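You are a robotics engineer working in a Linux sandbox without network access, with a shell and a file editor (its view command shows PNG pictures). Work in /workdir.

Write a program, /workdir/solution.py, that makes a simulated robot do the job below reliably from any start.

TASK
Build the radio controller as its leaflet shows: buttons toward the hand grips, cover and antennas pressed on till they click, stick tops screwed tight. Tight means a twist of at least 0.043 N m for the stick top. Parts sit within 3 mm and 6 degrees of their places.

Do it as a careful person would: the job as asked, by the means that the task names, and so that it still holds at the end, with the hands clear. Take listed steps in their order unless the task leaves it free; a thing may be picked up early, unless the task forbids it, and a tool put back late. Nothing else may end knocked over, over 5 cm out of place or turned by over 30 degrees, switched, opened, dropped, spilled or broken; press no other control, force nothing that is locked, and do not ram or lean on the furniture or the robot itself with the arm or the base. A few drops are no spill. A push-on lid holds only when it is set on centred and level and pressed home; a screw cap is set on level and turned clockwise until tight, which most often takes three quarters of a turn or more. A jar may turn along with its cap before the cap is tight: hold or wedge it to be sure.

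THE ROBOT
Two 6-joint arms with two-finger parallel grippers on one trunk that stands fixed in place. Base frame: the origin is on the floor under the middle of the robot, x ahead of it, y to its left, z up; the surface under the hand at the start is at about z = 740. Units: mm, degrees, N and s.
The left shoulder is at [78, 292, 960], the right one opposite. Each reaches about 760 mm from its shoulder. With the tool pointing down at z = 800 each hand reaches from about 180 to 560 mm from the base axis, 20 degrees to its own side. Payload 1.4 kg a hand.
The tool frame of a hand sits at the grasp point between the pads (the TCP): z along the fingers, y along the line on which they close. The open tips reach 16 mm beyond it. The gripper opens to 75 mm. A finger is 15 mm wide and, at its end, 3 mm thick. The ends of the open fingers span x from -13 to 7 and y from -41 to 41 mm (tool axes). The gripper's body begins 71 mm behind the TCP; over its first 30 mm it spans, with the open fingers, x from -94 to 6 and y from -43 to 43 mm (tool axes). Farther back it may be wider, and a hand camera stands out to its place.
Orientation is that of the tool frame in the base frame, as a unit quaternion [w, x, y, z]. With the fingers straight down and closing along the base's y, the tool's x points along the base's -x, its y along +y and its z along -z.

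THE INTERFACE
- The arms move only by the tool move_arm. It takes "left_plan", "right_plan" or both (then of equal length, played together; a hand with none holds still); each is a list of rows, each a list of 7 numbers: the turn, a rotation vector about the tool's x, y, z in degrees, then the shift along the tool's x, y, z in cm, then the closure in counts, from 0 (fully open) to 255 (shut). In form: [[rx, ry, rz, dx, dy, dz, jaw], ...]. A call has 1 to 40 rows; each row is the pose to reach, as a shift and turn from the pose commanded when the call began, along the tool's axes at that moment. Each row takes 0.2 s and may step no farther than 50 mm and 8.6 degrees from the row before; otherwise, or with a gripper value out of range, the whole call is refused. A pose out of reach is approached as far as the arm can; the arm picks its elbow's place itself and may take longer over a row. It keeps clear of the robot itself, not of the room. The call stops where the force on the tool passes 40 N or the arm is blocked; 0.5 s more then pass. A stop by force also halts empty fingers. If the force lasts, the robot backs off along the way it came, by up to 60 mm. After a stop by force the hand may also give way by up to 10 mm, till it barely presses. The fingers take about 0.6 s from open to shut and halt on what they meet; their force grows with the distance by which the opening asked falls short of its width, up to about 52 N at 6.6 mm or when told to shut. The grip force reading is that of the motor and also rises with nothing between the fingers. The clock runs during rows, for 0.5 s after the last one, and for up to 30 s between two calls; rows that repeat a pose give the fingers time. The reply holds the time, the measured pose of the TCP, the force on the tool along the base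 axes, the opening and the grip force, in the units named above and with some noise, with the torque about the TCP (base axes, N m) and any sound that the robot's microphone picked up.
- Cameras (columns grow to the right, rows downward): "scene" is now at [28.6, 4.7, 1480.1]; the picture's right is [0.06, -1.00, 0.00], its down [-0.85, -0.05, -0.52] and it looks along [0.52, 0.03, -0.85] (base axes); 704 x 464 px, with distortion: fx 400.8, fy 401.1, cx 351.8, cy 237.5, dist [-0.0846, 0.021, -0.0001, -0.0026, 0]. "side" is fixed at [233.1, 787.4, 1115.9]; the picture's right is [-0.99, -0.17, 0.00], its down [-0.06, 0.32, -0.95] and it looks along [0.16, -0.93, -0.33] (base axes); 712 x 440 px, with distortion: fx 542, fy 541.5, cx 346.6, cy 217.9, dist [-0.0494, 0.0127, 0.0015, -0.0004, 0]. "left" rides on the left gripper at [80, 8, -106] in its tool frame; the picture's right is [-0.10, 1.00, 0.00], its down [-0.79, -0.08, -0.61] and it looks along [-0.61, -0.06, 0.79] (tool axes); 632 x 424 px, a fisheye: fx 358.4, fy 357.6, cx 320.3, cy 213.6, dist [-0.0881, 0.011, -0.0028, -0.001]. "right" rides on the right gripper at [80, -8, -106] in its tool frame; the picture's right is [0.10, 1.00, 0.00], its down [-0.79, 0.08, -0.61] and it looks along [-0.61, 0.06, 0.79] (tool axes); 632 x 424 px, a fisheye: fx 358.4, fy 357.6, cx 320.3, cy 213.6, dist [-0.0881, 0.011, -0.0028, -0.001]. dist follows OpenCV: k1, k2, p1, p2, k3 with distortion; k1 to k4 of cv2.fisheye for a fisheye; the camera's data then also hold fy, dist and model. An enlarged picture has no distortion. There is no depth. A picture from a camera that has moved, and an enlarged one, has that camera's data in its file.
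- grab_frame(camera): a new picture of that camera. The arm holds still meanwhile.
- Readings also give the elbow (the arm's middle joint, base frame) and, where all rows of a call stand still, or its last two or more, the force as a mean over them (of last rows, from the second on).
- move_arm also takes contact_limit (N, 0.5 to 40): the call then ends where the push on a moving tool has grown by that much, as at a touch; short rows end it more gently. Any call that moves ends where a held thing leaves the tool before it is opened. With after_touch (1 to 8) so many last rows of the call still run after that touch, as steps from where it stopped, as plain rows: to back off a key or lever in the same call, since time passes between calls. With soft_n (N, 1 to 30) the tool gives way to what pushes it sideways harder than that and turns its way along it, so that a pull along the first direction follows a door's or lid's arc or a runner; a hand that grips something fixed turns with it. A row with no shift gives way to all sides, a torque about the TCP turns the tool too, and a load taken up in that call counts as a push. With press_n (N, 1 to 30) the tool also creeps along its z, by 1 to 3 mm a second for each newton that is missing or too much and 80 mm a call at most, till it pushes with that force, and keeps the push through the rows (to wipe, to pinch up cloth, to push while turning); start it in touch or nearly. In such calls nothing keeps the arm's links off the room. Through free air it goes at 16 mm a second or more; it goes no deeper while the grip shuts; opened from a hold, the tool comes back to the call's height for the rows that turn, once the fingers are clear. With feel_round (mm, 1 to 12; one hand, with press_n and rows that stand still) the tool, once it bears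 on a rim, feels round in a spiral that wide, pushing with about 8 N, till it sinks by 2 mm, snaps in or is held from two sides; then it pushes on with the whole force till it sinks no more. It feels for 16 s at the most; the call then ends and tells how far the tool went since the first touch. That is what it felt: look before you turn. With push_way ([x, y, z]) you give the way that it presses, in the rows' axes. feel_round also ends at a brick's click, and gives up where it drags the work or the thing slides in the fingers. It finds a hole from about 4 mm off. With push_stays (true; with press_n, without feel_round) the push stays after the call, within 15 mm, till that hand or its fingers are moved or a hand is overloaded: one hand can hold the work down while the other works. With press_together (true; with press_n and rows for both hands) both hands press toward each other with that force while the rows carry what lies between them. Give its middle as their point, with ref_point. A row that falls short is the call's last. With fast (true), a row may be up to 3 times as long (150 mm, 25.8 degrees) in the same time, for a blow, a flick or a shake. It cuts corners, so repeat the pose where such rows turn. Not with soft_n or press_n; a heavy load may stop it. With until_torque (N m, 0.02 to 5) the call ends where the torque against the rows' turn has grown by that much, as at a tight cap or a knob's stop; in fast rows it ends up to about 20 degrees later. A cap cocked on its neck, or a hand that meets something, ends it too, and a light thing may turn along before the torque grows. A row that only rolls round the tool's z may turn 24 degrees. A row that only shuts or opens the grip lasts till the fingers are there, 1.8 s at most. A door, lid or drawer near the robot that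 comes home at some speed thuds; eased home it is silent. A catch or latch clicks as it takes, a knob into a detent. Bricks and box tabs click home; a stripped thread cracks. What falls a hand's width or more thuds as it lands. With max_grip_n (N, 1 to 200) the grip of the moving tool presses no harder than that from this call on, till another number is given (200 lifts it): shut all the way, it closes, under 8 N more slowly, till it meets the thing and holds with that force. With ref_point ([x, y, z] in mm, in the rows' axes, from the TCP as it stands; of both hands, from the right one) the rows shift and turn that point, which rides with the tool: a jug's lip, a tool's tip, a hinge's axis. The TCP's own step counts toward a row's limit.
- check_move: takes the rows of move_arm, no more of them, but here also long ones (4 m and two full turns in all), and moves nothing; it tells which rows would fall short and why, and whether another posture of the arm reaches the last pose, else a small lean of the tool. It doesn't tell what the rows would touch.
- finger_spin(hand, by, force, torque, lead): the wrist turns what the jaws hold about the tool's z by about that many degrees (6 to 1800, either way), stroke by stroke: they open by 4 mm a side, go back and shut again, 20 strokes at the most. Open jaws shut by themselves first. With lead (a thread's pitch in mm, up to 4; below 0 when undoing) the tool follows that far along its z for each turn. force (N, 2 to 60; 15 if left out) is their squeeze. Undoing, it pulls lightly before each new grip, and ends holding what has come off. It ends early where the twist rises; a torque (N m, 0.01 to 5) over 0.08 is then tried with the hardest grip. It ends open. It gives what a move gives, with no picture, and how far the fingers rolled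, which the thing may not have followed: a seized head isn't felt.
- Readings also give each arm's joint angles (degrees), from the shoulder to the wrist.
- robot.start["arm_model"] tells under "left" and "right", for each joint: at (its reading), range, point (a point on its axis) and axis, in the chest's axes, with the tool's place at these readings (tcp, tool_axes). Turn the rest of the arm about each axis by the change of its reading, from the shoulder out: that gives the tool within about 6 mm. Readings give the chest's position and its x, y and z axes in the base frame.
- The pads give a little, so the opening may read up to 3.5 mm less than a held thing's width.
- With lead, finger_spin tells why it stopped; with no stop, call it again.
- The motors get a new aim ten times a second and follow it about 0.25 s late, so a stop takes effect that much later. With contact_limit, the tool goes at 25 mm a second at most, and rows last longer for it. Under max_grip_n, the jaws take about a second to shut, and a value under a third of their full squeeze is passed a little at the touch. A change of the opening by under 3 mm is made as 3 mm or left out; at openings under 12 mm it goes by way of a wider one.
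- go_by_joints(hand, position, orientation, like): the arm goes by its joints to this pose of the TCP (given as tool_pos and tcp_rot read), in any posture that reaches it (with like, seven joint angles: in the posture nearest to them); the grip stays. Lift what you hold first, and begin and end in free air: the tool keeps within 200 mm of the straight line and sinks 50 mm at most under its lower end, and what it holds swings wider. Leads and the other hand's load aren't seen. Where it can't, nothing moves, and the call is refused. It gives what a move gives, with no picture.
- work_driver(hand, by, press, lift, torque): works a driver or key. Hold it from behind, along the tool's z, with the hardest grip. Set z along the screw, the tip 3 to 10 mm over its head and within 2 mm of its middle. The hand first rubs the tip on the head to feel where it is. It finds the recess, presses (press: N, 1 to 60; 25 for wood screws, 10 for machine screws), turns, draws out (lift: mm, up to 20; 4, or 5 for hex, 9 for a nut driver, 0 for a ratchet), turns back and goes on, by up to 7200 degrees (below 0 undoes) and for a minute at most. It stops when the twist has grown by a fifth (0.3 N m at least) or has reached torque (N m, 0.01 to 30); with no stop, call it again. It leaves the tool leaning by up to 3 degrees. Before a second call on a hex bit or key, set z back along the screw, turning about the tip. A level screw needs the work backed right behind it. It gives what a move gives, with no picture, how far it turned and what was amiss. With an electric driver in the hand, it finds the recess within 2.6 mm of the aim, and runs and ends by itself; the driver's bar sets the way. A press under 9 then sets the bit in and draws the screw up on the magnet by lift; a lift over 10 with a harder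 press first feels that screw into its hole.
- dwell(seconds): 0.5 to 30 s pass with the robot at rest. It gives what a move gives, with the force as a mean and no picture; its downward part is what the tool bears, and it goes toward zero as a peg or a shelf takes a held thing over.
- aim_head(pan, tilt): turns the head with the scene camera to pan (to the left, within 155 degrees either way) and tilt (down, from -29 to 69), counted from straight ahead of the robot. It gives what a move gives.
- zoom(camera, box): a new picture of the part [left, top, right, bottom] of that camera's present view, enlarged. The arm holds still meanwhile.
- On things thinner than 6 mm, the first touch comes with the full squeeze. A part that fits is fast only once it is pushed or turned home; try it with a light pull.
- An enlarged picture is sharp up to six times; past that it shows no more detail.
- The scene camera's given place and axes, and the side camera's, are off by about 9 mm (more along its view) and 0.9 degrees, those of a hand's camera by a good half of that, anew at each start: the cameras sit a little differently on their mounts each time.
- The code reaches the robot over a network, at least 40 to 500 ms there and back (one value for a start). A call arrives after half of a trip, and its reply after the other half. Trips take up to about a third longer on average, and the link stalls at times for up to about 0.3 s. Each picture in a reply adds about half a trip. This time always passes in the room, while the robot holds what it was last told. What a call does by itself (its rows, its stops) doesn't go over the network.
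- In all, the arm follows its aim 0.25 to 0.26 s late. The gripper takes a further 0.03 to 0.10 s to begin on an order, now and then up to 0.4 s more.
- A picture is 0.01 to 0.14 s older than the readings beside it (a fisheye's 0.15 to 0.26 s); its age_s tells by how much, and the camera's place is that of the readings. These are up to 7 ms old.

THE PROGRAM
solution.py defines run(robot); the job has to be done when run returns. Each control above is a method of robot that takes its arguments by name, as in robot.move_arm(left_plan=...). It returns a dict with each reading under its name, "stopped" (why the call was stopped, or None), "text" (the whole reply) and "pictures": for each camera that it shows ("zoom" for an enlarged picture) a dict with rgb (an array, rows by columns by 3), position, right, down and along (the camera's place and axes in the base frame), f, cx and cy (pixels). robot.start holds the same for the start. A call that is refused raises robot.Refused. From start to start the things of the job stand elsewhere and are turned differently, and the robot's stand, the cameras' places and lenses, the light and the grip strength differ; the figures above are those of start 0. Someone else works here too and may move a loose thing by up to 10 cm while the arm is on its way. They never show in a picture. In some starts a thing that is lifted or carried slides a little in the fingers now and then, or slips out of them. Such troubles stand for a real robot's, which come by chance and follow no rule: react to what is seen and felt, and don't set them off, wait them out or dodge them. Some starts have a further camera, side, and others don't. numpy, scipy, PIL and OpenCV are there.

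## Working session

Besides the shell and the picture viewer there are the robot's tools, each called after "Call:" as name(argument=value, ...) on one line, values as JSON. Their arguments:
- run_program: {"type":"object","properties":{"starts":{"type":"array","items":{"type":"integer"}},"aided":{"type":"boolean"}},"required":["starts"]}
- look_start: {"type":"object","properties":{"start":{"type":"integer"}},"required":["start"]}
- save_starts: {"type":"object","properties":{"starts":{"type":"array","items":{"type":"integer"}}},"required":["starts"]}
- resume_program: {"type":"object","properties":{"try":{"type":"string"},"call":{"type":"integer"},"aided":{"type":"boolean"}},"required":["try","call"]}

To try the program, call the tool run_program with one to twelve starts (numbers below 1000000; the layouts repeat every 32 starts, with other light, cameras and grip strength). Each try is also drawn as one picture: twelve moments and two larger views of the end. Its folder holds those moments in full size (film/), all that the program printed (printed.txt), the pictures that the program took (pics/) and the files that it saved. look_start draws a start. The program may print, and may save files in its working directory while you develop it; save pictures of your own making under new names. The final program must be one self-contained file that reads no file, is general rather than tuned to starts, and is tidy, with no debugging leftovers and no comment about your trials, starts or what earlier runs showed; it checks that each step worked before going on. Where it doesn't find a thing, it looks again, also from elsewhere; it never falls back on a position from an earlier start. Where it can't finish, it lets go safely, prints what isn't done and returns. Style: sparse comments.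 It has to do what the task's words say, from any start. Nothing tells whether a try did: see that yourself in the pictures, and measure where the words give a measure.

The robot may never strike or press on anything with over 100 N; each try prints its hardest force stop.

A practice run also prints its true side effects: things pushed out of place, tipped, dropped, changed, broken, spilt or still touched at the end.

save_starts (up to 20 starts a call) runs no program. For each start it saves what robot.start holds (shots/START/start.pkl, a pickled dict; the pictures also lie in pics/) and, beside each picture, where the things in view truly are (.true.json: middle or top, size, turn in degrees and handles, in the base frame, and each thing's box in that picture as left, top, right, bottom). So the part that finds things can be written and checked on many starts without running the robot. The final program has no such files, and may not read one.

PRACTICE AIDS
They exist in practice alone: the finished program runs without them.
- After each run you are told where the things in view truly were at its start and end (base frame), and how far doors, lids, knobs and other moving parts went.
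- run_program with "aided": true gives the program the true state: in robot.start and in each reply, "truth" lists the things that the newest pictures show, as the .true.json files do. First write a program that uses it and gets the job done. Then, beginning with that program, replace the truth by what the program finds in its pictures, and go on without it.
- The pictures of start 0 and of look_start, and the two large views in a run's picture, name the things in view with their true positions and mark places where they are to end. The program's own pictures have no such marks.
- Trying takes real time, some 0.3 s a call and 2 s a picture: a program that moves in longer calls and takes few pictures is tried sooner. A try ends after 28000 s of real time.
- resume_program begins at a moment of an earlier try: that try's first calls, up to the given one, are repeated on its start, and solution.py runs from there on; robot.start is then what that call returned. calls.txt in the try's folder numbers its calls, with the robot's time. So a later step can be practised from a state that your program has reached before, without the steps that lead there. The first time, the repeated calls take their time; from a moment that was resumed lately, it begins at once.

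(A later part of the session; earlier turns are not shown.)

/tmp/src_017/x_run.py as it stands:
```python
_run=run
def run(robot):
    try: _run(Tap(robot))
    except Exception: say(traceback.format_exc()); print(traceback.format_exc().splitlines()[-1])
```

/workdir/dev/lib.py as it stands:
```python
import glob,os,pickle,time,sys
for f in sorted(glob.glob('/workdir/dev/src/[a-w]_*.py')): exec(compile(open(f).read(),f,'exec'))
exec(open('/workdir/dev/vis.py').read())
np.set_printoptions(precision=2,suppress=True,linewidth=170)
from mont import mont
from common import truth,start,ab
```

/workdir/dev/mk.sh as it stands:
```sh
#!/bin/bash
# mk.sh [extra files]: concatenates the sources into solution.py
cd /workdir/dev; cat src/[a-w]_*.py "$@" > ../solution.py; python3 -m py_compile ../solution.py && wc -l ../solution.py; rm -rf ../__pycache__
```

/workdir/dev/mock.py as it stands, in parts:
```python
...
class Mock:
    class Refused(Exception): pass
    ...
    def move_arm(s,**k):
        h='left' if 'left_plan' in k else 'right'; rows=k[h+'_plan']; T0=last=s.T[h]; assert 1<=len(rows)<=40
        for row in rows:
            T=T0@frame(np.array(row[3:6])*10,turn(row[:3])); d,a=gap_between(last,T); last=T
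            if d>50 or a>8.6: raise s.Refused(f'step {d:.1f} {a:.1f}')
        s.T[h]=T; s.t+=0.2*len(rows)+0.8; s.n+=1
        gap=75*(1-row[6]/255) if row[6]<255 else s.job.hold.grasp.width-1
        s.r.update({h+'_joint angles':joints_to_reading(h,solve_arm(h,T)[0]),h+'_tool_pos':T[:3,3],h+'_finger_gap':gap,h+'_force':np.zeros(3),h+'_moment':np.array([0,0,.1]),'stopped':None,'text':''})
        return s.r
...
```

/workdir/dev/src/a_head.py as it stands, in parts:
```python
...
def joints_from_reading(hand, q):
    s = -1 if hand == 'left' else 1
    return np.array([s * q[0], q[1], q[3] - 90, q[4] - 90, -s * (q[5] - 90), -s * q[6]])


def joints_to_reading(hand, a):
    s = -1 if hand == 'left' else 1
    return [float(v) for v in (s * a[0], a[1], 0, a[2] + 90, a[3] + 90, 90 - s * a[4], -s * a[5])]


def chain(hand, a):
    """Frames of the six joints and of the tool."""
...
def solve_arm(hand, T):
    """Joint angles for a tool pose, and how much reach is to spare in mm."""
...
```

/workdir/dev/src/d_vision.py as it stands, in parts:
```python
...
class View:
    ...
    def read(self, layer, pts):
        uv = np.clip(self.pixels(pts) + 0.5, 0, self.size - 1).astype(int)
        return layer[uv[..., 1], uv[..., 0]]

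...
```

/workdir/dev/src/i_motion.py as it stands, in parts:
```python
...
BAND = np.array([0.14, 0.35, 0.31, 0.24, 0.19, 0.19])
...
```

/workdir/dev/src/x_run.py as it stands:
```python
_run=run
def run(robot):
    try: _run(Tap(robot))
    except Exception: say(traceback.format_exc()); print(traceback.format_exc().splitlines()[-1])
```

```bash
cd /workdir/dev; python3 - <<'E'
s=open('mock.py').read()
s=s.replace("""            if d>50 or a>8.6: raise s.Refused(f'step {d:.1f} {a:.1f}')
""","""            if d>50 or a>8.6: raise s.Refused(f'step {d:.1f} {a:.1f}')
            aim=solve_arm(h,T)[0]; q=np.clip(q,aim-BAND,aim+BAND)
""").replace("assert 1<=len(rows)<=40","assert 1<=len(rows)<=40; q=joints_from_reading(h,s.r[h+'_joint angles'])").replace("joints_to_reading(h,solve_arm(h,T)[0]),h+'_tool_pos':T[:3,3]","joints_to_reading(h,q),h+'_tool_pos':chain(h,q)[-1][:3,3]")
open('mock.py','w').write(s)
E
export OMP_NUM_THREADS=1 OPENBLAS_NUM_THREADS=1; (python3 mock.py $(seq 0 15) > /tmp/m1.txt 2>&1 &  python3 mock.py $(seq 16 31) > /tmp/m2.txt 2>&1; wait); cat /tmp/m1.txt /tmp/m2.txt | cut -c1-400
```

```text
0 red:l-12 blu:l0 bat:r30 mod:r30 cov:l16 top:l0 top:r-12 ant:l36 ant:r41 | 667s sim 10s cpu
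1 red:l0 blu:r-12 bat:r0 mod:r0 cov:r-20~> cov:l16 top:l-24 top:r0 ant:r0 ant:r0 | 674s sim 12s cpu
2 red:l-24~> red:l0 blu:l-24 bat:r23 mod:l30 cov:l0 top:l0 top:r0 ant:l0 ant:l23 | 671s sim 12s cpu
3 red:l0 blu:l0 bat:r23 mod:r8 cov:r16 top:r0 top:l0 ant:l0 ant:r-12 | 668s sim 12s cpu
4 red:l-12 blu:l0 bat:l36 mod:r16 cov:l-12 top:l0 top:l23 ant:l-12 ant:l30 | 655s sim 12s cpu
5 red:l0 blu:l8 bat:l0 mod:r36 cov:r23 top:l0 top:r48> top:l0 ant:r30 ant:r36 | 693s sim 14s cpu
6 red:l0 blu:l0 bat:r30 mod:r23 cov:l0 top:l0 top:r45> top:l0 ant:l30 ant:l36 | 674s sim 11s cpu
7 red:l0 blu:l16 bat:r23 mod:r54~> mod:l8 cov:l8 top:r48> top:l0 top:r30 ant:r30 ant:r36 | 750s sim 13s cpu
8 red:r0 blu:r0 bat:r0 mod:r0 cov:r-20~> cov:r0 top:r-12 top:r-24 ant:r0 ant:r0 | 666s sim 8s cpu
9 red:l0 blu:l0 bat:l-12 mod:l30 cov:r0> cov:l0 top:l36 top:l-12 ant:l0 ant:l-12 | 675s sim 10s cpu
10 red:l0 blu:l0 bat:r23 mod:r23 cov:l0 top:l0 top:r-12 ant:l36 ant:r45 | 665s sim 9s cpu
11 red:l0 blu:l0 bat:l-12 mod:l0 cov:l0 top:l0 top:r30 ant:l30 ant:l41 | 639s sim 8s cpu
12 red:l0 blu:l23 bat:l58~> bat:l0 mod:r30 cov:r30> cov:l8 top:l0 top:l-12 ant:r41 ant:r45 | 770s sim 12s cpu
13 red:r0 blu:r0 bat:r0 mod:r-24> mod:r0 cov:r-10~> cov:r0 top:r54> top:r0 top:r-30 ant:r0 ant:r0 | 706s sim 14s cpu
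14 red:l0 blu:r23 bat:l0 mod:r36> mod:l0 cov:l16 top:r-12 top:r-12 ant:r30 ant:r30 | 760s sim 11s cpu
15 red:l0 blu:l0 bat:r16 mod:l45> mod:l0 cov:l0 top:l-12 top:r16 ant:l-12 ant:r23 | 687s sim 12s cpu
16 red:l0 blu:l-12 bat:l16 mod:r16 cov:r23 top:l0 top:r-30 ant:l0 ant:r0 | 665s sim 11s cpu
17 red:l0 blu:l-12 bat:r30 mod:l23 cov:l0 top:l0 top:l0 ant:l-12 ant:l23 | 642s sim 10s cpu
18 red:l-12 blu:l0 bat:l0 mod:r41~> mod:l0 cov:r-12> cov:l0 top:r30 top:r-24 [the right arm has no clear way] top:r36 ant:r23 ant:r-12 | 734s sim 18s cpu
19 red:l-12 blu:l0 bat:r0> bat:l0 mod:l23 cov:r0> cov:l0 top:l51> top:l0 top:r-30> [the right arm has no clear way] top:r-30> top:l0 ant:l-12 ant:l30 | 747s sim 20s cpu
20 red:l-12 blu:l0 bat:r16 mod:l30 cov:r0 top:r-24 [there is no way to get hold of the top] STUCK too many tries at the top of the blue stick | 392s sim 15s cpu
21 red:l-24 blu:l-12 bat:r30 mod:r0> mod:l0 cov:r0> cov:l0 top:r30 top:r23 ant:l0 ant:l-12 | 726s sim 14s cpu
22 red:l0 blu:l16 bat:r23 mod:r36 cov:r0> cov:l0 top:l-12 top:l41> top:l0 ant:l-12 ant:l23 | 691s sim 15s cpu
23 red:r0 blu:r0 bat:r48> bat:r0 mod:r0 cov:r0 top:r0 top:r0 ant:r0 ant:r0 | 663s sim 10s cpu
24 red:l0 blu:l0 bat:l0 mod:r36 cov:l16 top:l0 top:r30 ant:l30 ant:l45 | 654s sim 10s cpu
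25 red:l0 blu:l0 bat:r16 mod:r8 cov:r23 top:l0 top:r0 ant:l23 ant:l30 | 653s sim 10s cpu
26 red:l-12 blu:l51~> blu:l0 bat:r8> bat:l0 mod:l16 cov:l0 top:l0 top:r-24> top:l0 ant:l30 ant:l41 | 726s sim 13s cpu
27 red:l0 blu:l23 bat:r23 mod:l23 cov:l23 top:r30 top:r-12 ant:r48 ant:r58 | 736s sim 7s cpu
28 red:l8 blu:r0 [there is no way to get hold of the battery] STUCK too many tries at the battery | 70s sim 13s cpu
29 red:l0 blu:l23 bat:r-12 mod:r30 cov:r-12 top:r30 top:r23 ant:r48 ant:r48 | 725s sim 8s cpu
30 red:l0 blu:l0 bat:r0 mod:r0> mod:l0 cov:r0 top:l0 top:r54> top:l0 ant:l30 ant:r41 | 733s sim 14s cpu
31 red:r0 blu:r0 bat:r0 mod:r-12 cov:r0 top:r-12 top:r0 ant:r0 ant:r0 | 638s sim 8s cpu
```

```bash
cd /workdir/dev; ./mk.sh src/x_log.py src/x_run.py
```

```text
2150 ../solution.py
```

Call:
run_program(starts=[1,2,3,5,7,8,12,13,14,18,26,27], aided=true)

```text
start 1: the program ran to its end; ended at 855 s after 546 calls; force stops 0; side effects: none; picture: runs/018_start1/film.png
truly, at the start (base frame, mm): controller shell middle [335.0, -127.0, 752.0], turned -87.0 degrees; red stick gimbal middle [306.0, 60.0, 762.0], turned -21.0 degrees; blue stick gimbal middle [231.0, 36.0, 762.0], turned 163.0 degrees; yellow controller battery middle [241.0, -296.0, 750.0], turned -153.0 degrees; orange radio module middle [241.0, -385.0, 753.0], turned 110.0 degrees; stick top middle [434.0, -189.0, 749.0], turned -12.0 degrees; stick top middle [207.0, -36.0, 749.0], turned -121.0 degrees; white face cover middle [223.0, -165.0, 747.0], turned -90.0 degrees; black rod antenna middle [387.0, -299.0, 790.0], turned -110.0 degrees; black rod antenna middle [368.0, -350.0, 790.0], turned -110.0 degrees; antenna peg strip middle [377.0, -325.0, 748.0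], turned -110.0 degrees; radio controller leaflet middle [584.0, -126.0, 873.0], turned -91.0 degrees; brass thumb nut middle [488.0, 260.0, 746.0], turned -90.0 degrees; brass thumb nut middle [553.0, 260.0, 746.0], turned -90.0 degrees
truly, at the end (base frame, mm): controller shell middle [334.0, -127.0, 752.0], turned -89.0 degrees; red stick gimbal middle [336.0, -81.0, 767.0], turned 90.0 degrees; blue stick gimbal middle [338.0, -173.0, 767.0], turned 90.0 degrees; yellow controller battery middle [336.0, -127.0, 755.0], turned -89.0 degrees; orange radio module middle [379.0, -126.0, 758.0], turned 91.0 degrees; stick top middle [338.0, -173.0, 790.0], turned -135.0 degrees; stick top middle [336.0, -81.0, 790.0], turned 58.0 degrees; white face cover middle [337.0, -127.0, 763.0], turned -89.0 degrees; black rod antenna middle [379.0, -72.0, 798.0], turned -155.0 degrees; black rod antenna middle [381.0, -180.0, 798.0], turned -155.0 degrees; antenna peg strip middle [377.0, -325.0, 748.0], turned -110.0 degrees; orange cell grid middle [498.0, 385.0, 744.0], turned -90.0 degrees; brass thumb nut middle [488.0, 260.0, 746.0], turned -90.0 degrees; brass thumb nut middle [553.0, 260.0, 746.0], turned -90.0 degrees; pack case middle [548.0, 535.0, 793.0], turned -90.0 degrees; blue contact board middle [608.0, 385.0, 744.0], turned -90.0 degrees
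cover: right arm: stopped in row 5 (right hand): the held thing left the tool
top of the red stick: the top is not seen where it was
The controller is built.

start 2: the program ran to its end; ended at 947 s after 578 calls; force stops 0; side effects: none; picture: runs/018_start2/film.png
truly, at the start (base frame, mm): controller shell middle [382.0, 137.0, 752.0], turned -70.0 degrees; red stick gimbal middle [183.0, 129.0, 762.0], turned -53.0 degrees; blue stick gimbal middle [196.0, 226.0, 762.0], turned -28.0 degrees; yellow controller battery middle [415.0, -112.0, 750.0], turned -76.0 degrees; orange radio module middle [593.0, 86.0, 753.0], turned 123.0 degrees; stick top middle [414.0, -15.0, 749.0], turned 177.0 degrees; stick top middle [489.0, -62.0, 749.0], turned -64.0 degrees; white face cover middle [286.0, 30.0, 747.0], turned -48.0 degrees; black rod antenna middle [508.0, 64.0, 790.0], turned -45.0 degrees; black rod antenna middle [546.0, 26.0, 790.0], turned -45.0 degrees; antenna peg strip middle [527.0, 45.0, 748.0], turned -45.0 degrees; radio controller leaflet middle [571.0, 346.0, 873.0], turned -35.0 degrees; brass thumb nut middle [161.0, 529.0, 746.0], turned -45.0 degrees
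truly, at the end (base frame, mm): controller shell middle [381.0, 137.0, 752.0], turned -70.0 degrees; red stick gimbal middle [368.0, 181.0, 767.0], turned -161.0 degrees; blue stick gimbal middle [399.0, 95.0, 767.0], turned 19.0 degrees; yellow controller battery middle [383.0, 138.0, 755.0], turned -70.0 degrees; orange radio module middle [423.0, 153.0, 758.0], turned 110.0 degrees; stick top middle [368.0, 181.0, 790.0], turned -110.0 degrees; stick top middle [399.0, 95.0, 790.0], turned -20.0 degrees; white face cover middle [383.0, 138.0, 763.0], turned -70.0 degrees; black rod antenna middle [405.0, 203.0, 798.0], turned -45.0 degrees; black rod antenna middle [442.0, 102.0, 798.0], turned -15.0 degrees; brass thumb nut middle [161.0, 529.0, 746.0], turned -45.0 degrees; brass thumb nut middle [207.0, 575.0, 746.0], turned -45.0 degrees; radio controller leaflet middle [571.0, 346.0, 873.0], turned -35.0 degrees; red dust cap middle [260.0, 628.0, 747.0], turned -45.0 degrees; orange cell grid middle [80.0, 624.0, 744.0], turned -45.0 degrees; blue contact board middle [157.0, 702.0, 744.0], turned -45.0 degrees
The controller is built.

start 3: the program ran to its end; ended at 915 s after 581 calls; force stops 0; side effects: none; picture: runs/018_start3/film.png
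truly, at the start (base frame, mm): controller shell middle [312.0, 99.0, 752.0], turned 83.0 degrees; red stick gimbal middle [243.0, 298.0, 762.0], turned -163.0 degrees; blue stick gimbal middle [419.0, 216.0, 762.0], turned 36.0 degrees; yellow controller battery middle [561.0, -88.0, 750.0], turned -100.0 degrees; orange radio module middle [386.0, -73.0, 753.0], turned -152.0 degrees; stick top middle [481.0, -71.0, 749.0], turned -149.0 degrees; stick top middle [510.0, 138.0, 749.0], turned 44.0 degrees; white face cover middle [470.0, -184.0, 747.0], turned -52.0 degrees; black rod antenna middle [468.0, 14.0, 790.0], turned -42.0 degrees; black rod antenna middle [508.0, -23.0, 790.0], turned -42.0 degrees; radio controller leaflet middle [641.0, 248.0, 873.0], turned -44.0 degrees; antenna peg strip middle [488.0, -5.0, 748.0], turned -42.0 degrees; brass thumb nut middle [196.0, 494.0, 746.0], turned -45.0 degrees; brass thumb nut middle [242.0, 540.0, 746.0], turned -45.0 degrees; red dust cap middle [295.0, 593.0, 747.0], turned -45.0 degrees
truly, at the end (base frame, mm): controller shell middle [311.0, 101.0, 752.0], turned 82.0 degrees; red stick gimbal middle [302.0, 56.0, 767.0], turned 172.0 degrees; blue stick gimbal middle [314.0, 147.0, 767.0], turned -9.0 degrees; yellow controller battery middle [307.0, 102.0, 755.0], turned 82.0 degrees; orange radio module middle [265.0, 107.0, 758.0], turned 82.0 degrees; stick top middle [302.0, 56.0, 790.0], turned -15.0 degrees; stick top middle [314.0, 147.0, 790.0], turned 177.0 degrees; white face cover middle [308.0, 102.0, 763.0], turned 82.0 degrees; black rod antenna middle [258.0, 54.0, 798.0], turned 153.0 degrees; black rod antenna middle [272.0, 161.0, 798.0], turned -13.0 degrees; brass thumb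 nut middle [196.0, 494.0, 746.0], turned -45.0 degrees; brass thumb nut middle [242.0, 540.0, 746.0], turned -45.0 degrees; red dust cap middle [295.0, 593.0, 747.0], turned -45.0 degrees; blue contact board middle [193.0, 667.0, 744.0], turned -45.0 degrees; antenna peg strip middle [488.0, -4.0, 748.0], turned -42.0 degrees; radio controller leaflet middle [641.0, 248.0, 873.0], turned -44.0 degrees
blue gimbal: the blue does not find its seat
top of the blue stick: left arm: stopped in row 19 (left hand): the held thing left the tool
The controller is built.

start 5: the program ran to its end; ended at 1008 s after 569 calls; force stops 0; side effects: none; picture: runs/018_start5/film.png
truly, at the start (base frame, mm): controller shell middle [450.0, 53.0, 752.0], turned -71.0 degrees; red stick gimbal middle [296.0, 251.0, 762.0], turned -101.0 degrees; blue stick gimbal middle [394.0, 245.0, 762.0], turned 172.0 degrees; yellow controller battery middle [297.0, 148.0, 750.0], turned -152.0 degrees; orange radio module middle [645.0, -201.0, 753.0], turned -122.0 degrees; stick top middle [689.0, -86.0, 749.0], turned 145.0 degrees; stick top middle [299.0, -27.0, 749.0], turned 71.0 degrees; white face cover middle [530.0, -157.0, 747.0], turned 145.0 degrees; black rod antenna middle [589.0, -9.0, 790.0], turned -54.0 degrees; black rod antenna middle [621.0, -53.0, 790.0], turned -54.0 degrees; brass thumb nut middle [267.0, 423.0, 746.0], turned -45.0 degrees; antenna peg strip middle [605.0, -31.0, 748.0], turned -54.0 degrees; brass thumb nut middle [313.0, 469.0, 746.0], turned -45.0 degrees; radio controller leaflet middle [702.0, 129.0, 873.0], turned -48.0 degrees
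truly, at the end (base frame, mm): controller shell middle [441.0, 61.0, 752.0], turned -87.0 degrees; red stick gimbal middle [442.0, 107.0, 767.0], turned -177.0 degrees; blue stick gimbal middle [447.0, 15.0, 767.0], turned -88.0 degrees; yellow controller battery middle [444.0, 61.0, 755.0], turned -87.0 degrees; orange radio module middle [487.0, 64.0, 758.0], turned -87.0 degrees; stick top middle [447.0, 15.0, 790.0], turned -75.0 degrees; stick top middle [442.0, 107.0, 790.0], turned -140.0 degrees; white face cover middle [444.0, 61.0, 763.0], turned -87.0 degrees; black rod antenna middle [485.0, 117.0, 798.0], turned -39.0 degrees; black rod antenna middle [490.0, 9.0, 798.0], turned -114.0 degrees; brass thumb nut middle [267.0, 423.0, 746.0], turned -45.0 degrees; brass thumb nut middle [313.0, 469.0, 746.0], turned -45.0 degrees; orange cell grid middle [186.0, 518.0, 744.0], turned -45.0 degrees; red dust cap middle [366.0, 522.0, 747.0], turned -45.0 degrees; blue contact board middle [264.0, 596.0, 744.0], turned -45.0 degrees; grey pack lid middle [327.0, 660.0, 748.0], turned -45.0 degrees
top of the red stick: left arm: stopped in row 27 (left hand): the held thing left the tool
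top of the blue stick: left arm: stopped in row 17 (left hand): the held thing left the tool
The controller is built.

start 7: the program ran to its end; ended at 603 s after 359 calls; force stops 0; side effects: none; picture: runs/018_start7/film.png
truly, at the start (base frame, mm): controller shell middle [487.0, 36.0, 752.0], turned 28.0 degrees; red stick gimbal middle [414.0, 156.0, 762.0], turned 45.0 degrees; blue stick gimbal middle [292.0, 152.0, 762.0], turned 47.0 degrees; yellow controller battery middle [512.0, -125.0, 750.0], turned 80.0 degrees; orange radio module middle [732.0, -102.0, 753.0], turned 157.0 degrees; stick top middle [686.0, -28.0, 749.0], turned -15.0 degrees; stick top middle [512.0, -230.0, 749.0], turned 118.0 degrees; white face cover middle [348.0, -58.0, 747.0], turned -49.0 degrees; black rod antenna middle [589.0, -61.0, 790.0], turned -33.0 degrees; black rod antenna middle [634.0, -91.0, 790.0], turned -33.0 degrees; brass thumb nut middle [267.0, 423.0, 746.0], turned -45.0 degrees; brass thumb nut middle [313.0, 469.0, 746.0], turned -45.0 degrees; orange cell grid middle [186.0, 518.0, 744.0], turned -45.0 degrees; red dust cap middle [366.0, 522.0, 747.0], turned -45.0 degrees; blue contact board middle [264.0, 596.0, 744.0], turned -45.0 degrees; grey pack lid middle [327.0, 660.0, 748.0], turned -45.0 degrees
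truly, at the end (base frame, mm): controller shell middle [485.0, 37.0, 752.0], turned 26.0 degrees; red stick gimbal middle [443.0, 20.0, 767.0], turned 116.0 degrees; blue stick gimbal middle [525.0, 60.0, 767.0], turned 26.0 degrees; yellow controller battery middle [484.0, 40.0, 755.0], turned 26.0 degrees; orange radio module middle [465.0, 79.0, 758.0], turned -154.0 degrees; stick top middle [443.0, 20.0, 790.0], turned 119.0 degrees; stick top middle [512.0, -230.0, 749.0], turned 118.0 degrees; white face cover middle [484.0, 40.0, 763.0], turned 26.0 degrees; black rod antenna middle [589.0, -61.0, 790.0], turned -33.0 degrees; black rod antenna middle [634.0, -91.0, 790.0], turned -33.0 degrees; brass thumb nut middle [267.0, 423.0, 746.0], turned -45.0 degrees; brass thumb nut middle [313.0, 469.0, 746.0], turned -45.0 degrees; orange cell grid middle [186.0, 518.0, 744.0], turned -45.0 degrees; red dust cap middle [366.0, 522.0, 747.0], turned -45.0 degrees; blue contact board middle [264.0, 596.0, 744.0], turned -45.0 degrees; grey pack lid middle [327.0, 660.0, 748.0], turned -45.0 degrees
top of the red stick: left arm: stopped in row 26 (left hand): the held thing left the tool
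Not done: top of the red stick, top of the blue stick, antenna by the red stick, antenna by the blue stick.
KeyError: 'scene'

start 8: the program ran to its end; ended at 874 s after 514 calls; force stops 0; side effects: none; picture: runs/018_start8/film.png
truly, at the start (base frame, mm): controller shell middle [433.0, -385.0, 752.0], turned 81.0 degrees; red stick gimbal middle [350.0, -172.0, 762.0], turned -133.0 degrees; blue stick gimbal middle [439.0, -50.0, 762.0], turned 69.0 degrees; yellow controller battery middle [304.0, -419.0, 750.0], turned -118.0 degrees; orange radio module middle [499.0, -554.0, 753.0], turned 126.0 degrees; stick top middle [229.0, -346.0, 749.0], turned -4.0 degrees; stick top middle [443.0, -649.0, 749.0], turned 48.0 degrees; white face cover middle [221.0, -449.0, 747.0], turned 86.0 degrees; black rod antenna middle [359.0, -523.0, 790.0], turned -94.0 degrees; black rod antenna middle [355.0, -577.0, 790.0], turned -94.0 degrees; brass thumb nut middle [488.0, 60.0, 746.0], turned -90.0 degrees; antenna peg strip middle [357.0, -550.0, 748.0], turned -94.0 degrees; brass thumb nut middle [553.0, 60.0, 746.0], turned -90.0 degrees; orange cell grid middle [498.0, 185.0, 744.0], turned -90.0 degrees; red dust cap middle [628.0, 60.0, 747.0], turned -90.0 degrees; blue contact board middle [608.0, 185.0, 744.0], turned -90.0 degrees
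truly, at the end (base frame, mm): controller shell middle [431.0, -386.0, 752.0], turned 80.0 degrees; red stick gimbal middle [420.0, -430.0, 767.0], turned -101.0 degrees; blue stick gimbal middle [436.0, -340.0, 767.0], turned 78.0 degrees; yellow controller battery middle [428.0, -385.0, 755.0], turned -100.0 degrees; orange radio module middle [386.0, -377.0, 758.0], turned -100.0 degrees; stick top middle [420.0, -430.0, 790.0], turned -126.0 degrees; stick top middle [436.0, -340.0, 790.0], turned 167.0 degrees; white face cover middle [428.0, -385.0, 763.0], turned 79.0 degrees; black rod antenna middle [376.0, -430.0, 798.0], turned -139.0 degrees; black rod antenna middle [396.0, -324.0, 798.0], turned -109.0 degrees; antenna peg strip middle [357.0, -550.0, 748.0], turned -94.0 degrees; orange cell grid middle [498.0, 185.0, 744.0], turned -90.0 degrees; pack case middle [548.0, 335.0, 793.0], turned -90.0 degrees; purple cell middle [492.0, 498.0, 780.0], turned 10.0 degrees; brass thumb nut middle [488.0, 60.0, 746.0], turned -90.0 degrees; purple cell middle [544.0, 498.0, 780.0], turned 160.0 degrees
The controller is built.

start 12: the program ran to its end; ended at 1021 s after 608 calls; force stops 0; side effects: none; picture: runs/018_start12/film.png
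truly, at the start (base frame, mm): controller shell middle [491.0, 46.0, 752.0], turned -24.0 degrees; red stick gimbal middle [374.0, 340.0, 762.0], turned 1.0 degrees; blue stick gimbal middle [393.0, 230.0, 762.0], turned -84.0 degrees; yellow controller battery middle [703.0, 0.0, 750.0], turned 47.0 degrees; orange radio module middle [558.0, -212.0, 753.0], turned 114.0 degrees; stick top middle [318.0, 16.0, 749.0], turned 132.0 degrees; stick top middle [407.0, -49.0, 749.0], turned 171.0 degrees; white face cover middle [594.0, -141.0, 747.0], turned 141.0 degrees; black rod antenna middle [645.0, -27.0, 790.0], turned -44.0 degrees; black rod antenna middle [684.0, -64.0, 790.0], turned -44.0 degrees; radio controller leaflet middle [680.0, 254.0, 873.0], turned -37.0 degrees; brass thumb nut middle [302.0, 458.0, 746.0], turned -45.0 degrees; brass thumb nut middle [348.0, 504.0, 746.0], turned -45.0 degrees; antenna peg strip middle [665.0, -46.0, 748.0], turned -44.0 degrees; red dust cap middle [401.0, 557.0, 747.0], turned -45.0 degrees
truly, at the end (base frame, mm): controller shell middle [488.0, 54.0, 752.0], turned -37.0 degrees; red stick gimbal middle [453.0, 84.0, 767.0], turned -37.0 degrees; blue stick gimbal middle [527.0, 29.0, 767.0], turned 142.0 degrees; yellow controller battery middle [490.0, 57.0, 755.0], turned -37.0 degrees; orange radio module middle [516.0, 91.0, 758.0], turned 143.0 degrees; stick top middle [527.0, 29.0, 790.0], turned -35.0 degrees; stick top middle [453.0, 84.0, 790.0], turned 112.0 degrees; white face cover middle [490.0, 57.0, 763.0], turned -37.0 degrees; black rod antenna middle [473.0, 123.0, 798.0], turned 1.0 degrees; black rod antenna middle [559.0, 59.0, 798.0], turned 1.0 degrees; brass thumb nut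 middle [302.0, 458.0, 746.0], turned -45.0 degrees; brass thumb nut middle [348.0, 504.0, 746.0], turned -45.0 degrees; orange cell grid middle [221.0, 554.0, 744.0], turned -45.0 degrees; red dust cap middle [401.0, 557.0, 747.0], turned -45.0 degrees; blue contact board middle [299.0, 632.0, 744.0], turned -45.0 degrees; grey pack lid middle [362.0, 695.0, 748.0], turned -45.0 degrees
top of the red stick: left arm: stopped in row 27 (left hand): the held thing left the tool
antenna by the red stick: the fingers do not get round the antenna
The controller is built.

start 13: the program ran to its end; ended at 544 s after 434 calls; force stops 0; side effects: none; picture: runs/018_start13/film.png
truly, at the start (base frame, mm): controller shell middle [364.0, -300.0, 752.0], turned -91.0 degrees; red stick gimbal middle [266.0, -166.0, 762.0], turned 176.0 degrees; blue stick gimbal middle [372.0, -96.0, 762.0], turned 28.0 degrees; yellow controller battery middle [288.0, -65.0, 750.0], turned -20.0 degrees; orange radio module middle [214.0, -446.0, 753.0], turned -32.0 degrees; stick top middle [208.0, -540.0, 749.0], turned -110.0 degrees; stick top middle [303.0, -612.0, 749.0], turned -132.0 degrees; white face cover middle [215.0, -313.0, 747.0], turned 107.0 degrees; black rod antenna middle [286.0, -490.0, 790.0], turned -87.0 degrees; black rod antenna middle [289.0, -544.0, 790.0], turned -87.0 degrees; antenna peg strip middle [287.0, -517.0, 748.0], turned -87.0 degrees; brass thumb nut middle [488.0, 110.0, 746.0], turned -90.0 degrees; radio controller leaflet middle [596.0, -399.0, 873.0], turned -84.0 degrees; brass thumb nut middle [553.0, 110.0, 746.0], turned -90.0 degrees; orange cell grid middle [498.0, 235.0, 744.0], turned -90.0 degrees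; red dust cap middle [628.0, 110.0, 747.0], turned -90.0 degrees
truly, at the end (base frame, mm): controller shell middle [363.0, -301.0, 752.0], turned -92.0 degrees; red stick gimbal middle [368.0, -255.0, 767.0], turned 177.0 degrees; blue stick gimbal middle [364.0, -347.0, 767.0], turned -2.0 degrees; yellow controller battery middle [366.0, -301.0, 755.0], turned -92.0 degrees; orange radio module middle [408.0, -303.0, 758.0], turned -92.0 degrees; stick top middle [208.0, -540.0, 749.0], turned -110.0 degrees; stick top middle [368.0, -255.0, 790.0], turned -29.0 degrees; white face cover middle [366.0, -301.0, 763.0], turned -92.0 degrees; black rod antenna middle [286.0, -490.0, 790.0], turned -87.0 degrees; black rod antenna middle [289.0, -544.0, 790.0], turned -87.0 degrees; antenna peg strip middle [287.0, -517.0, 748.0], turned -87.0 degrees; orange cell grid middle [498.0, 235.0, 744.0], turned -90.0 degrees; radio controller leaflet middle [596.0, -399.0, 873.0], turned -84.0 degrees; brass thumb nut middle [488.0, 110.0, 746.0], turned -90.0 degrees; pack case middle [548.0, 385.0, 793.0], turned -90.0 degrees; purple cell middle [492.0, 548.0, 780.0], turned 10.0 degrees
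top of the blue stick: there is no way to get hold of the top
top of the blue stick: there is no way to get hold of the top
top of the blue stick: there is no way to get hold of the top
top of the blue stick: there is no way to get hold of the top
top of the blue stick: there is no way to get hold of the top
top of the blue stick: there is no way to get hold of the top
top of the blue stick: there is no way to get hold of the top
top of the blue stick: there is no way to get hold of the top
top of the blue stick: there is no way to get hold of the top
top of the blue stick: there is no way to get hold of the top
top of the blue stick: there is no way to get hold of the top
top of the blue stick: there is no way to get hold of the top
top of the blue stick: there is no way to get hold of the top
top of the blue stick: there is no way to get hold of the top
top of the blue stick: there is no way to get hold of the top
top of the blue stick: there is no way to get hold of the top
top of the blue stick: there is no way to get hold of the top
top of the blue stick: there is no way to get hold of the top
top of the blue stick: there is no way to get hold of the top
top of the blue stick: there is no way to get hold of the top
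top of the blue stick: there is no way to get hold of the top
top of the blue stick: there is no way to get hold of the top
top of the blue stick: there is no way to get hold of the top
top of the blue stick: there is no way to get hold of the top
top of the blue stick: there is no way to get hold of the top
top of the blue stick: there is no way to get hold of the top
top of the blue stick: there is no way to get hold of the top
top of the blue stick: there is no way to get hold of the top
top of the blue stick: there is no way to get hold of the top
top of the blue stick: there is no way to get hold of the top
Stopped: too many tries at the top of the blue stick.
Not done: top of the blue stick, antenna by the red stick, antenna by the blue stick.

start 14: the program ran to its end; ended at 1068 s after 559 calls; force stops 0; side effects: none; picture: runs/018_start14/film.png
truly, at the start (base frame, mm): controller shell middle [491.0, 23.0, 752.0], turned -47.0 degrees; red stick gimbal middle [290.0, 138.0, 762.0], turned -140.0 degrees; blue stick gimbal middle [371.0, 127.0, 762.0], turned 132.0 degrees; yellow controller battery middle [339.0, 74.0, 750.0], turned 33.0 degrees; orange radio module middle [663.0, -149.0, 753.0], turned 36.0 degrees; stick top middle [437.0, -141.0, 749.0], turned 97.0 degrees; stick top middle [483.0, -137.0, 749.0], turned 22.0 degrees; white face cover middle [353.0, -51.0, 747.0], turned -34.0 degrees; black rod antenna middle [594.0, -55.0, 790.0], turned -62.0 degrees; black rod antenna middle [619.0, -103.0, 790.0], turned -62.0 degrees; radio controller leaflet middle [596.0, 258.0, 873.0], turned -60.0 degrees; antenna peg strip middle [607.0, -79.0, 748.0], turned -62.0 degrees; brass thumb nut middle [267.0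, 423.0, 746.0], turned -45.0 degrees; brass thumb nut middle [313.0, 469.0, 746.0], turned -45.0 degrees
truly, at the end (base frame, mm): controller shell middle [490.0, 26.0, 752.0], turned -51.0 degrees; red stick gimbal middle [464.0, 64.0, 767.0], turned -52.0 degrees; blue stick gimbal middle [521.0, -8.0, 767.0], turned 128.0 degrees; yellow controller battery middle [492.0, 28.0, 755.0], turned -51.0 degrees; orange radio module middle [526.0, 55.0, 758.0], turned -51.0 degrees; stick top middle [521.0, -8.0, 790.0], turned 115.0 degrees; stick top middle [464.0, 64.0, 790.0], turned 61.0 degrees; white face cover middle [493.0, 28.0, 763.0], turned -51.0 degrees; black rod antenna middle [492.0, 97.0, 798.0], turned -16.0 degrees; black rod antenna middle [560.0, 13.0, 798.0], turned -77.0 degrees; brass thumb nut middle [267.0, 423.0, 746.0], turned -45.0 degrees; brass thumb nut middle [313.0, 469.0, 746.0], turned -45.0 degrees; orange cell grid middle [186.0, 518.0, 744.0], turned -45.0 degrees; red dust cap middle [366.0, 522.0, 747.0], turned -45.0 degrees; blue contact board middle [264.0, 596.0, 744.0], turned -45.0 degrees; radio controller leaflet middle [596.0, 258.0, 873.0], turned -60.0 degrees
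top of the red stick: left arm: stopped in row 21 (left hand): the held thing left the tool
The controller is built.

start 18: the program ran to its end; ended at 1168 s after 582 calls; force stops 0; side effects: none; picture: runs/018_start18/film.png
truly, at the start (base frame, mm): controller shell middle [477.0, 91.0, 752.0], turned 170.0 degrees; red stick gimbal middle [407.0, 344.0, 762.0], turned -51.0 degrees; blue stick gimbal middle [353.0, 194.0, 762.0], turned 153.0 degrees; yellow controller battery middle [374.0, -91.0, 750.0], turned 40.0 degrees; orange radio module middle [661.0, -57.0, 753.0], turned -165.0 degrees; stick top middle [564.0, -62.0, 749.0], turned 76.0 degrees; stick top middle [540.0, -236.0, 749.0], turned -47.0 degrees; white face cover middle [246.0, 41.0, 747.0], turned 141.0 degrees; black rod antenna middle [530.0, -108.0, 790.0], turned -73.0 degrees; black rod antenna middle [546.0, -160.0, 790.0], turned -73.0 degrees; antenna peg strip middle [538.0, -134.0, 748.0], turned -73.0 degrees; radio controller leaflet middle [677.0, 235.0, 873.0], turned -36.0 degrees; brass thumb nut middle [232.0, 458.0, 746.0], turned -45.0 degrees; brass thumb nut middle [278.0, 504.0, 746.0], turned -45.0 degrees
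truly, at the end (base frame, mm): controller shell middle [472.0, 94.0, 752.0], turned 162.0 degrees; red stick gimbal middle [515.0, 77.0, 767.0], turned -109.0 degrees; blue stick gimbal middle [427.0, 105.0, 767.0], turned 71.0 degrees; yellow controller battery middle [471.0, 91.0, 755.0], turned -18.0 degrees; orange radio module middle [458.0, 50.0, 758.0], turned 162.0 degrees; stick top middle [515.0, 77.0, 790.0], turned 53.0 degrees; stick top middle [427.0, 105.0, 790.0], turned -65.0 degrees; white face cover middle [471.0, 91.0, 763.0], turned 162.0 degrees; black rod antenna middle [509.0, 33.0, 798.0], turned -117.0 degrees; black rod antenna middle [406.0, 67.0, 798.0], turned -58.0 degrees; brass thumb nut middle [232.0, 458.0, 746.0], turned -45.0 degrees; brass thumb nut middle [278.0, 504.0, 746.0], turned -45.0 degrees; red dust cap middle [331.0, 557.0, 747.0], turned -45.0 degrees; orange cell grid middle [151.0, 554.0, 744.0], turned -45.0 degrees; blue contact board middle [228.0, 631.0, 744.0], turned -45.0 degrees; antenna peg strip middle [538.0, -134.0, 748.0], turned -73.0 degrees
top of the red stick: left arm: stopped in row 20 (left hand): the held thing left the tool
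top of the blue stick: the right arm has no clear way
The controller is built.

start 26: the program ran to its end; ended at 1080 s after 695 calls; force stops 0; side effects: rc antenna1 is still touched; picture: runs/018_start26/film.png
truly, at the start (base frame, mm): controller shell middle [434.0, 168.0, 752.0], turned -44.0 degrees; red stick gimbal middle [225.0, 276.0, 762.0], turned 69.0 degrees; blue stick gimbal middle [675.0, 43.0, 762.0], turned -175.0 degrees; yellow controller battery middle [510.0, -92.0, 750.0], turned -77.0 degrees; orange radio module middle [467.0, -56.0, 753.0], turned -151.0 degrees; stick top middle [274.0, 130.0, 749.0], turned -131.0 degrees; stick top middle [552.0, -155.0, 749.0], turned -22.0 degrees; white face cover middle [391.0, 51.0, 747.0], turned -51.0 degrees; black rod antenna middle [580.0, 24.0, 790.0], turned -40.0 degrees; black rod antenna middle [621.0, -11.0, 790.0], turned -40.0 degrees; radio controller leaflet middle [591.0, 343.0, 873.0], turned -49.0 degrees; antenna peg strip middle [601.0, 6.0, 748.0], turned -40.0 degrees; brass thumb nut middle [232.0, 529.0, 746.0], turned -45.0 degrees; brass thumb nut middle [278.0, 575.0, 746.0], turned -45.0 degrees
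truly, at the end (base frame, mm): controller shell middle [301.0, -245.0, 885.0], turned 148.0 degrees; red stick gimbal middle [343.0, -266.0, 871.0], turned -106.0 degrees; blue stick gimbal middle [278.0, -226.0, 923.0], turned -106.0 degrees; orange radio module middle [293.0, -286.0, 905.0], turned 148.0 degrees; stick top middle [357.0, -264.0, 887.0], turned 100.0 degrees; stick top middle [293.0, -224.0, 939.0], turned -100.0 degrees; white face cover middle [307.0, -247.0, 894.0], turned 148.0 degrees; black rod antenna middle [357.0, -305.0, 905.0], turned -100.0 degrees; black rod antenna middle [282.0, -258.0, 966.0], turned -68.0 degrees; brass thumb nut middle [232.0, 529.0, 746.0], turned -45.0 degrees; brass thumb nut middle [278.0, 575.0, 746.0], turned -45.0 degrees; radio controller leaflet middle [591.0, 343.0, 873.0], turned -49.0 degrees; red dust cap middle [331.0, 628.0, 747.0], turned -45.0 degrees; orange cell grid middle [151.0, 624.0, 744.0], turned -45.0 degrees; blue contact board middle [228.0, 702.0, 744.0], turned -45.0 degrees
radio module: things have been moved
top of the red stick: left arm: stopped in row 25 (left hand): the held thing left the tool
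antenna by the blue stick: right arm: stopped in row 4 (right hand): the arm was blocked
antenna by the blue stick: the shell is not seen where it was
Stopped: the shell is not to be seen.
Not done: antenna by the blue stick.

start 27: the program ran to its end; ended at 1237 s after 796 calls; force stops 0; side effects: none; picture: runs/018_start27/film.png
truly, at the start (base frame, mm): controller shell middle [520.0, 20.0, 752.0], turned -92.0 degrees; red stick gimbal middle [416.0, 144.0, 762.0], turned 127.0 degrees; blue stick gimbal middle [355.0, 223.0, 762.0], turned 168.0 degrees; yellow controller battery middle [544.0, -171.0, 750.0], turned 96.0 degrees; orange radio module middle [304.0, 16.0, 753.0], turned -66.0 degrees; stick top middle [634.0, -110.0, 749.0], turned 46.0 degrees; stick top middle [545.0, -241.0, 749.0], turned 42.0 degrees; white face cover middle [416.0, -100.0, 747.0], turned -45.0 degrees; black rod antenna middle [696.0, -66.0, 790.0], turned -27.0 degrees; black rod antenna middle [744.0, -91.0, 790.0], turned -27.0 degrees; brass thumb nut middle [303.0, 387.0, 746.0], turned -45.0 degrees; radio controller leaflet middle [630.0, 238.0, 873.0], turned -48.0 degrees; brass thumb nut middle [349.0, 433.0, 746.0], turned -45.0 degrees
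truly, at the end (base frame, mm): controller shell middle [262.0, 16.0, 752.0], turned -91.0 degrees; red stick gimbal middle [266.0, 61.0, 767.0], turned 179.0 degrees; blue stick gimbal middle [264.0, -30.0, 767.0], turned -91.0 degrees; orange radio module middle [308.0, 15.0, 758.0], turned 89.0 degrees; stick top middle [266.0, 61.0, 790.0], turned 77.0 degrees; stick top middle [264.0, -30.0, 790.0], turned -59.0 degrees; white face cover middle [265.0, 16.0, 763.0], turned -91.0 degrees; black rod antenna middle [309.0, 69.0, 798.0], turned 1.0 degrees; black rod antenna middle [744.0, -91.0, 790.0], turned -27.0 degrees; brass thumb nut middle [303.0, 387.0, 746.0], turned -45.0 degrees; brass thumb nut middle [349.0, 433.0, 746.0], turned -45.0 degrees; orange cell grid middle [221.0, 483.0, 744.0], turned -45.0 degrees; red dust cap middle [402.0, 486.0, 747.0], turned -45.0 degrees; blue contact board middle [299.0, 561.0, 744.0], turned -45.0 degrees; grey pack lid middle [363.0, 624.0, 748.0], turned -45.0 degrees; pack case middle [151.0, 624.0, 793.0], turned -45.0 degrees
antenna by the red stick: right arm: stopped in row 4 (right hand): the arm was blocked
antenna by the red stick: right arm: stopped in row 4 (right hand): the arm was blocked
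antenna by the red stick: right arm: stopped in row 4 (right hand): the arm was blocked
antenna by the red stick: right arm: stopped in row 4 (right hand): the arm was blocked
antenna by the red stick: right arm: stopped in row 4 (right hand): the arm was blocked
antenna by the red stick: right arm: stopped in row 4 (right hand): the arm was blocked
antenna by the red stick: the right arm is held back by something
antenna by the red stick: the antenna is not seen where it was
antenna by the red stick: the antenna is not home yet
antenna by the red stick: right arm: stopped in row 4 (right hand): the arm was blocked
antenna by the red stick: right arm: stopped in row 4 (right hand): the arm was blocked
antenna by the red stick: right arm: stopped in row 4 (right hand): the arm was blocked
antenna by the red stick: right arm: stopped in row 4 (right hand): the arm was blocked
antenna by the red stick: right arm: stopped in row 4 (right hand): the arm was blocked
antenna by the red stick: the shell is not seen where it was
antenna by the red stick: the shell is not seen where it was
Stopped: the shell is not to be seen.
Not done: antenna by the red stick, antenna by the blue stick.
```

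```bash
cd /workdir; for s in 5 12 14 18; do echo == $s; grep "STROKES\|TROUBLE\|stroke " runs/018_start$s/log.txt | cut -c1-90 | awk '/stroke /{printf "%s:%s/%s ", $3,$4,$5; next}{print "\n" $0}'; echo; done
```

```text
== 5

[244] STROKES left 0 210 1.0006901559770565
210:-0.001/4.13 420:0.018/3.73 630:0.025/3.33 840:-0.014/2.8 1050:0.049/2.39 1260:0.026/1.96 1470:-0.013/1.55 1680:-0.002/1.17 1890:0.058/0.76 2100:0.038/0.28 
[309] TROUBLE left arm: stopped in row 27 (left hand): the held thing left the tool

[314] STROKES left 23 210 1.1659475260953012
210:0.138/0.55 420:0.143/0.45 
[395] STROKES left 8 210 1.01685750601341
210:0.0/4.35 420:-0.0/3.61 630:0.06/3.2 840:0.049/3.04 1050:0.041/2.63 1260:0.062/2.2 1470:0.01/1.79 1680:0.029/0.98 1890:0.01/0.57 2100:0.041/0.27 2310:0.171/0.35 
[468] TROUBLE left arm: stopped in row 17 (left hand): the held thing left the tool

[473] STROKES right 8 210 1.0411120965999183
210:0.136/0.75 420:0.133/0.56 630:0.109/0.44 
== 12

[284] STROKES left 0 210 1.0003516266037733
210:-0.034/3.06 420:0.035/2.46 630:0.034/2.05 840:0.031/1.55 1050:0.034/1.15 1260:0.028/0.31 1470:0.025/0.0 1680:0.021/-0.55 1890:0.004/-0.55 2100:0.013/-1.55 2310:0.089/-1.56 2520:0.058/-1.56 2730:0.07/-1.73 2940:0.057/-1.73 
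[371] TROUBLE left arm: stopped in row 27 (left hand): the held thing left the tool

[376] STROKES left 16 210 1.2040220674086883
210:0.138/-0.6 420:0.185/-0.72 
[430] STROKES left 36 150 1.857011433823117
150:0.055/5.07 300:0.009/4.78 450:-0.031/3.7 600:0.05/3.41 750:0.023/3.11 900:-0.005/2.79 1050:0.027/2.5 1200:0.029/2.21 1350:0.002/1.9 1500:0.036/1.61 1650:0.038/1.32 1800:0.027/1.05 1950:-0.011/0.75 2100:-0.001/0.46 2250:0.152/0.46 2400:0.178/0.35 
[543] TROUBLE the fingers do not get round the antenna

== 14

[259] STROKES left 0 210 1.0073903447173582
210:0.032/3.92 420:-0.017/4.27 630:-0.004/3.86 840:0.016/3.45 1050:0.005/3.04 1260:0.01/2.21 1470:0.019/1.8 1680:0.042/1.29 1890:0.007/0.88 2100:0.052/0.5 2310:0.172/-0.07 
[332] TROUBLE left arm: stopped in row 21 (left hand): the held thing left the tool

[336] STROKES left 23 210 1.1650374039275273
210:0.138/0.54 420:0.149/0.22 
[393] STROKES right 36 135 1.8945757680566386
135:0.047/4.63 270:0.063/4.36 405:0.038/4.03 540:0.09/3.67 675:0.041/3.41 810:0.035/3.14 945:0.066/2.89 1080:0.073/2.63 1215:0.052/2.37 1350:0.065/2.1 1485:0.042/1.84 1620:0.07/1.58 1755:0.069/1.3 1890:0.031/1.03 2025:0.071/0.77 2160:0.115/0.5 2295:0.134/0.44 
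== 18

[248] STROKES left 16 165 1.6480054457869915
165:0.009/4.01 330:0.019/3.69 495:0.049/3.84 660:0.009/3.51 825:0.019/3.19 990:-0.01/2.71 1155:0.061/2.39 1320:0.018/2.07 1485:0.008/1.61 1650:0.028/1.29 1815:0.025/0.97 1980:-0.006/0.56 2145:0.071/0.24 
[330] TROUBLE left arm: stopped in row 20 (left hand): the held thing left the tool

[334] STROKES left 23 150 1.63312680596425
150:0.06/0.27 300:0.067/0.0 450:0.095/0.57 600:0.075/0.28 750:0.123/0.44 900:0.123/0.37 
[383] TROUBLE the right arm has no clear way

[443] STROKES left 0 210 1.0006860927159358
210:0.016/4.45 420:0.039/3.95 630:0.05/3.55 840:0.019/2.91 1050:0.03/2.5 1260:0.017/1.99 1470:0.009/1.58 1680:0.046/1.03 1890:0.02/0.62 2100:0.088/0.21 2310:0.119/0.04 
```

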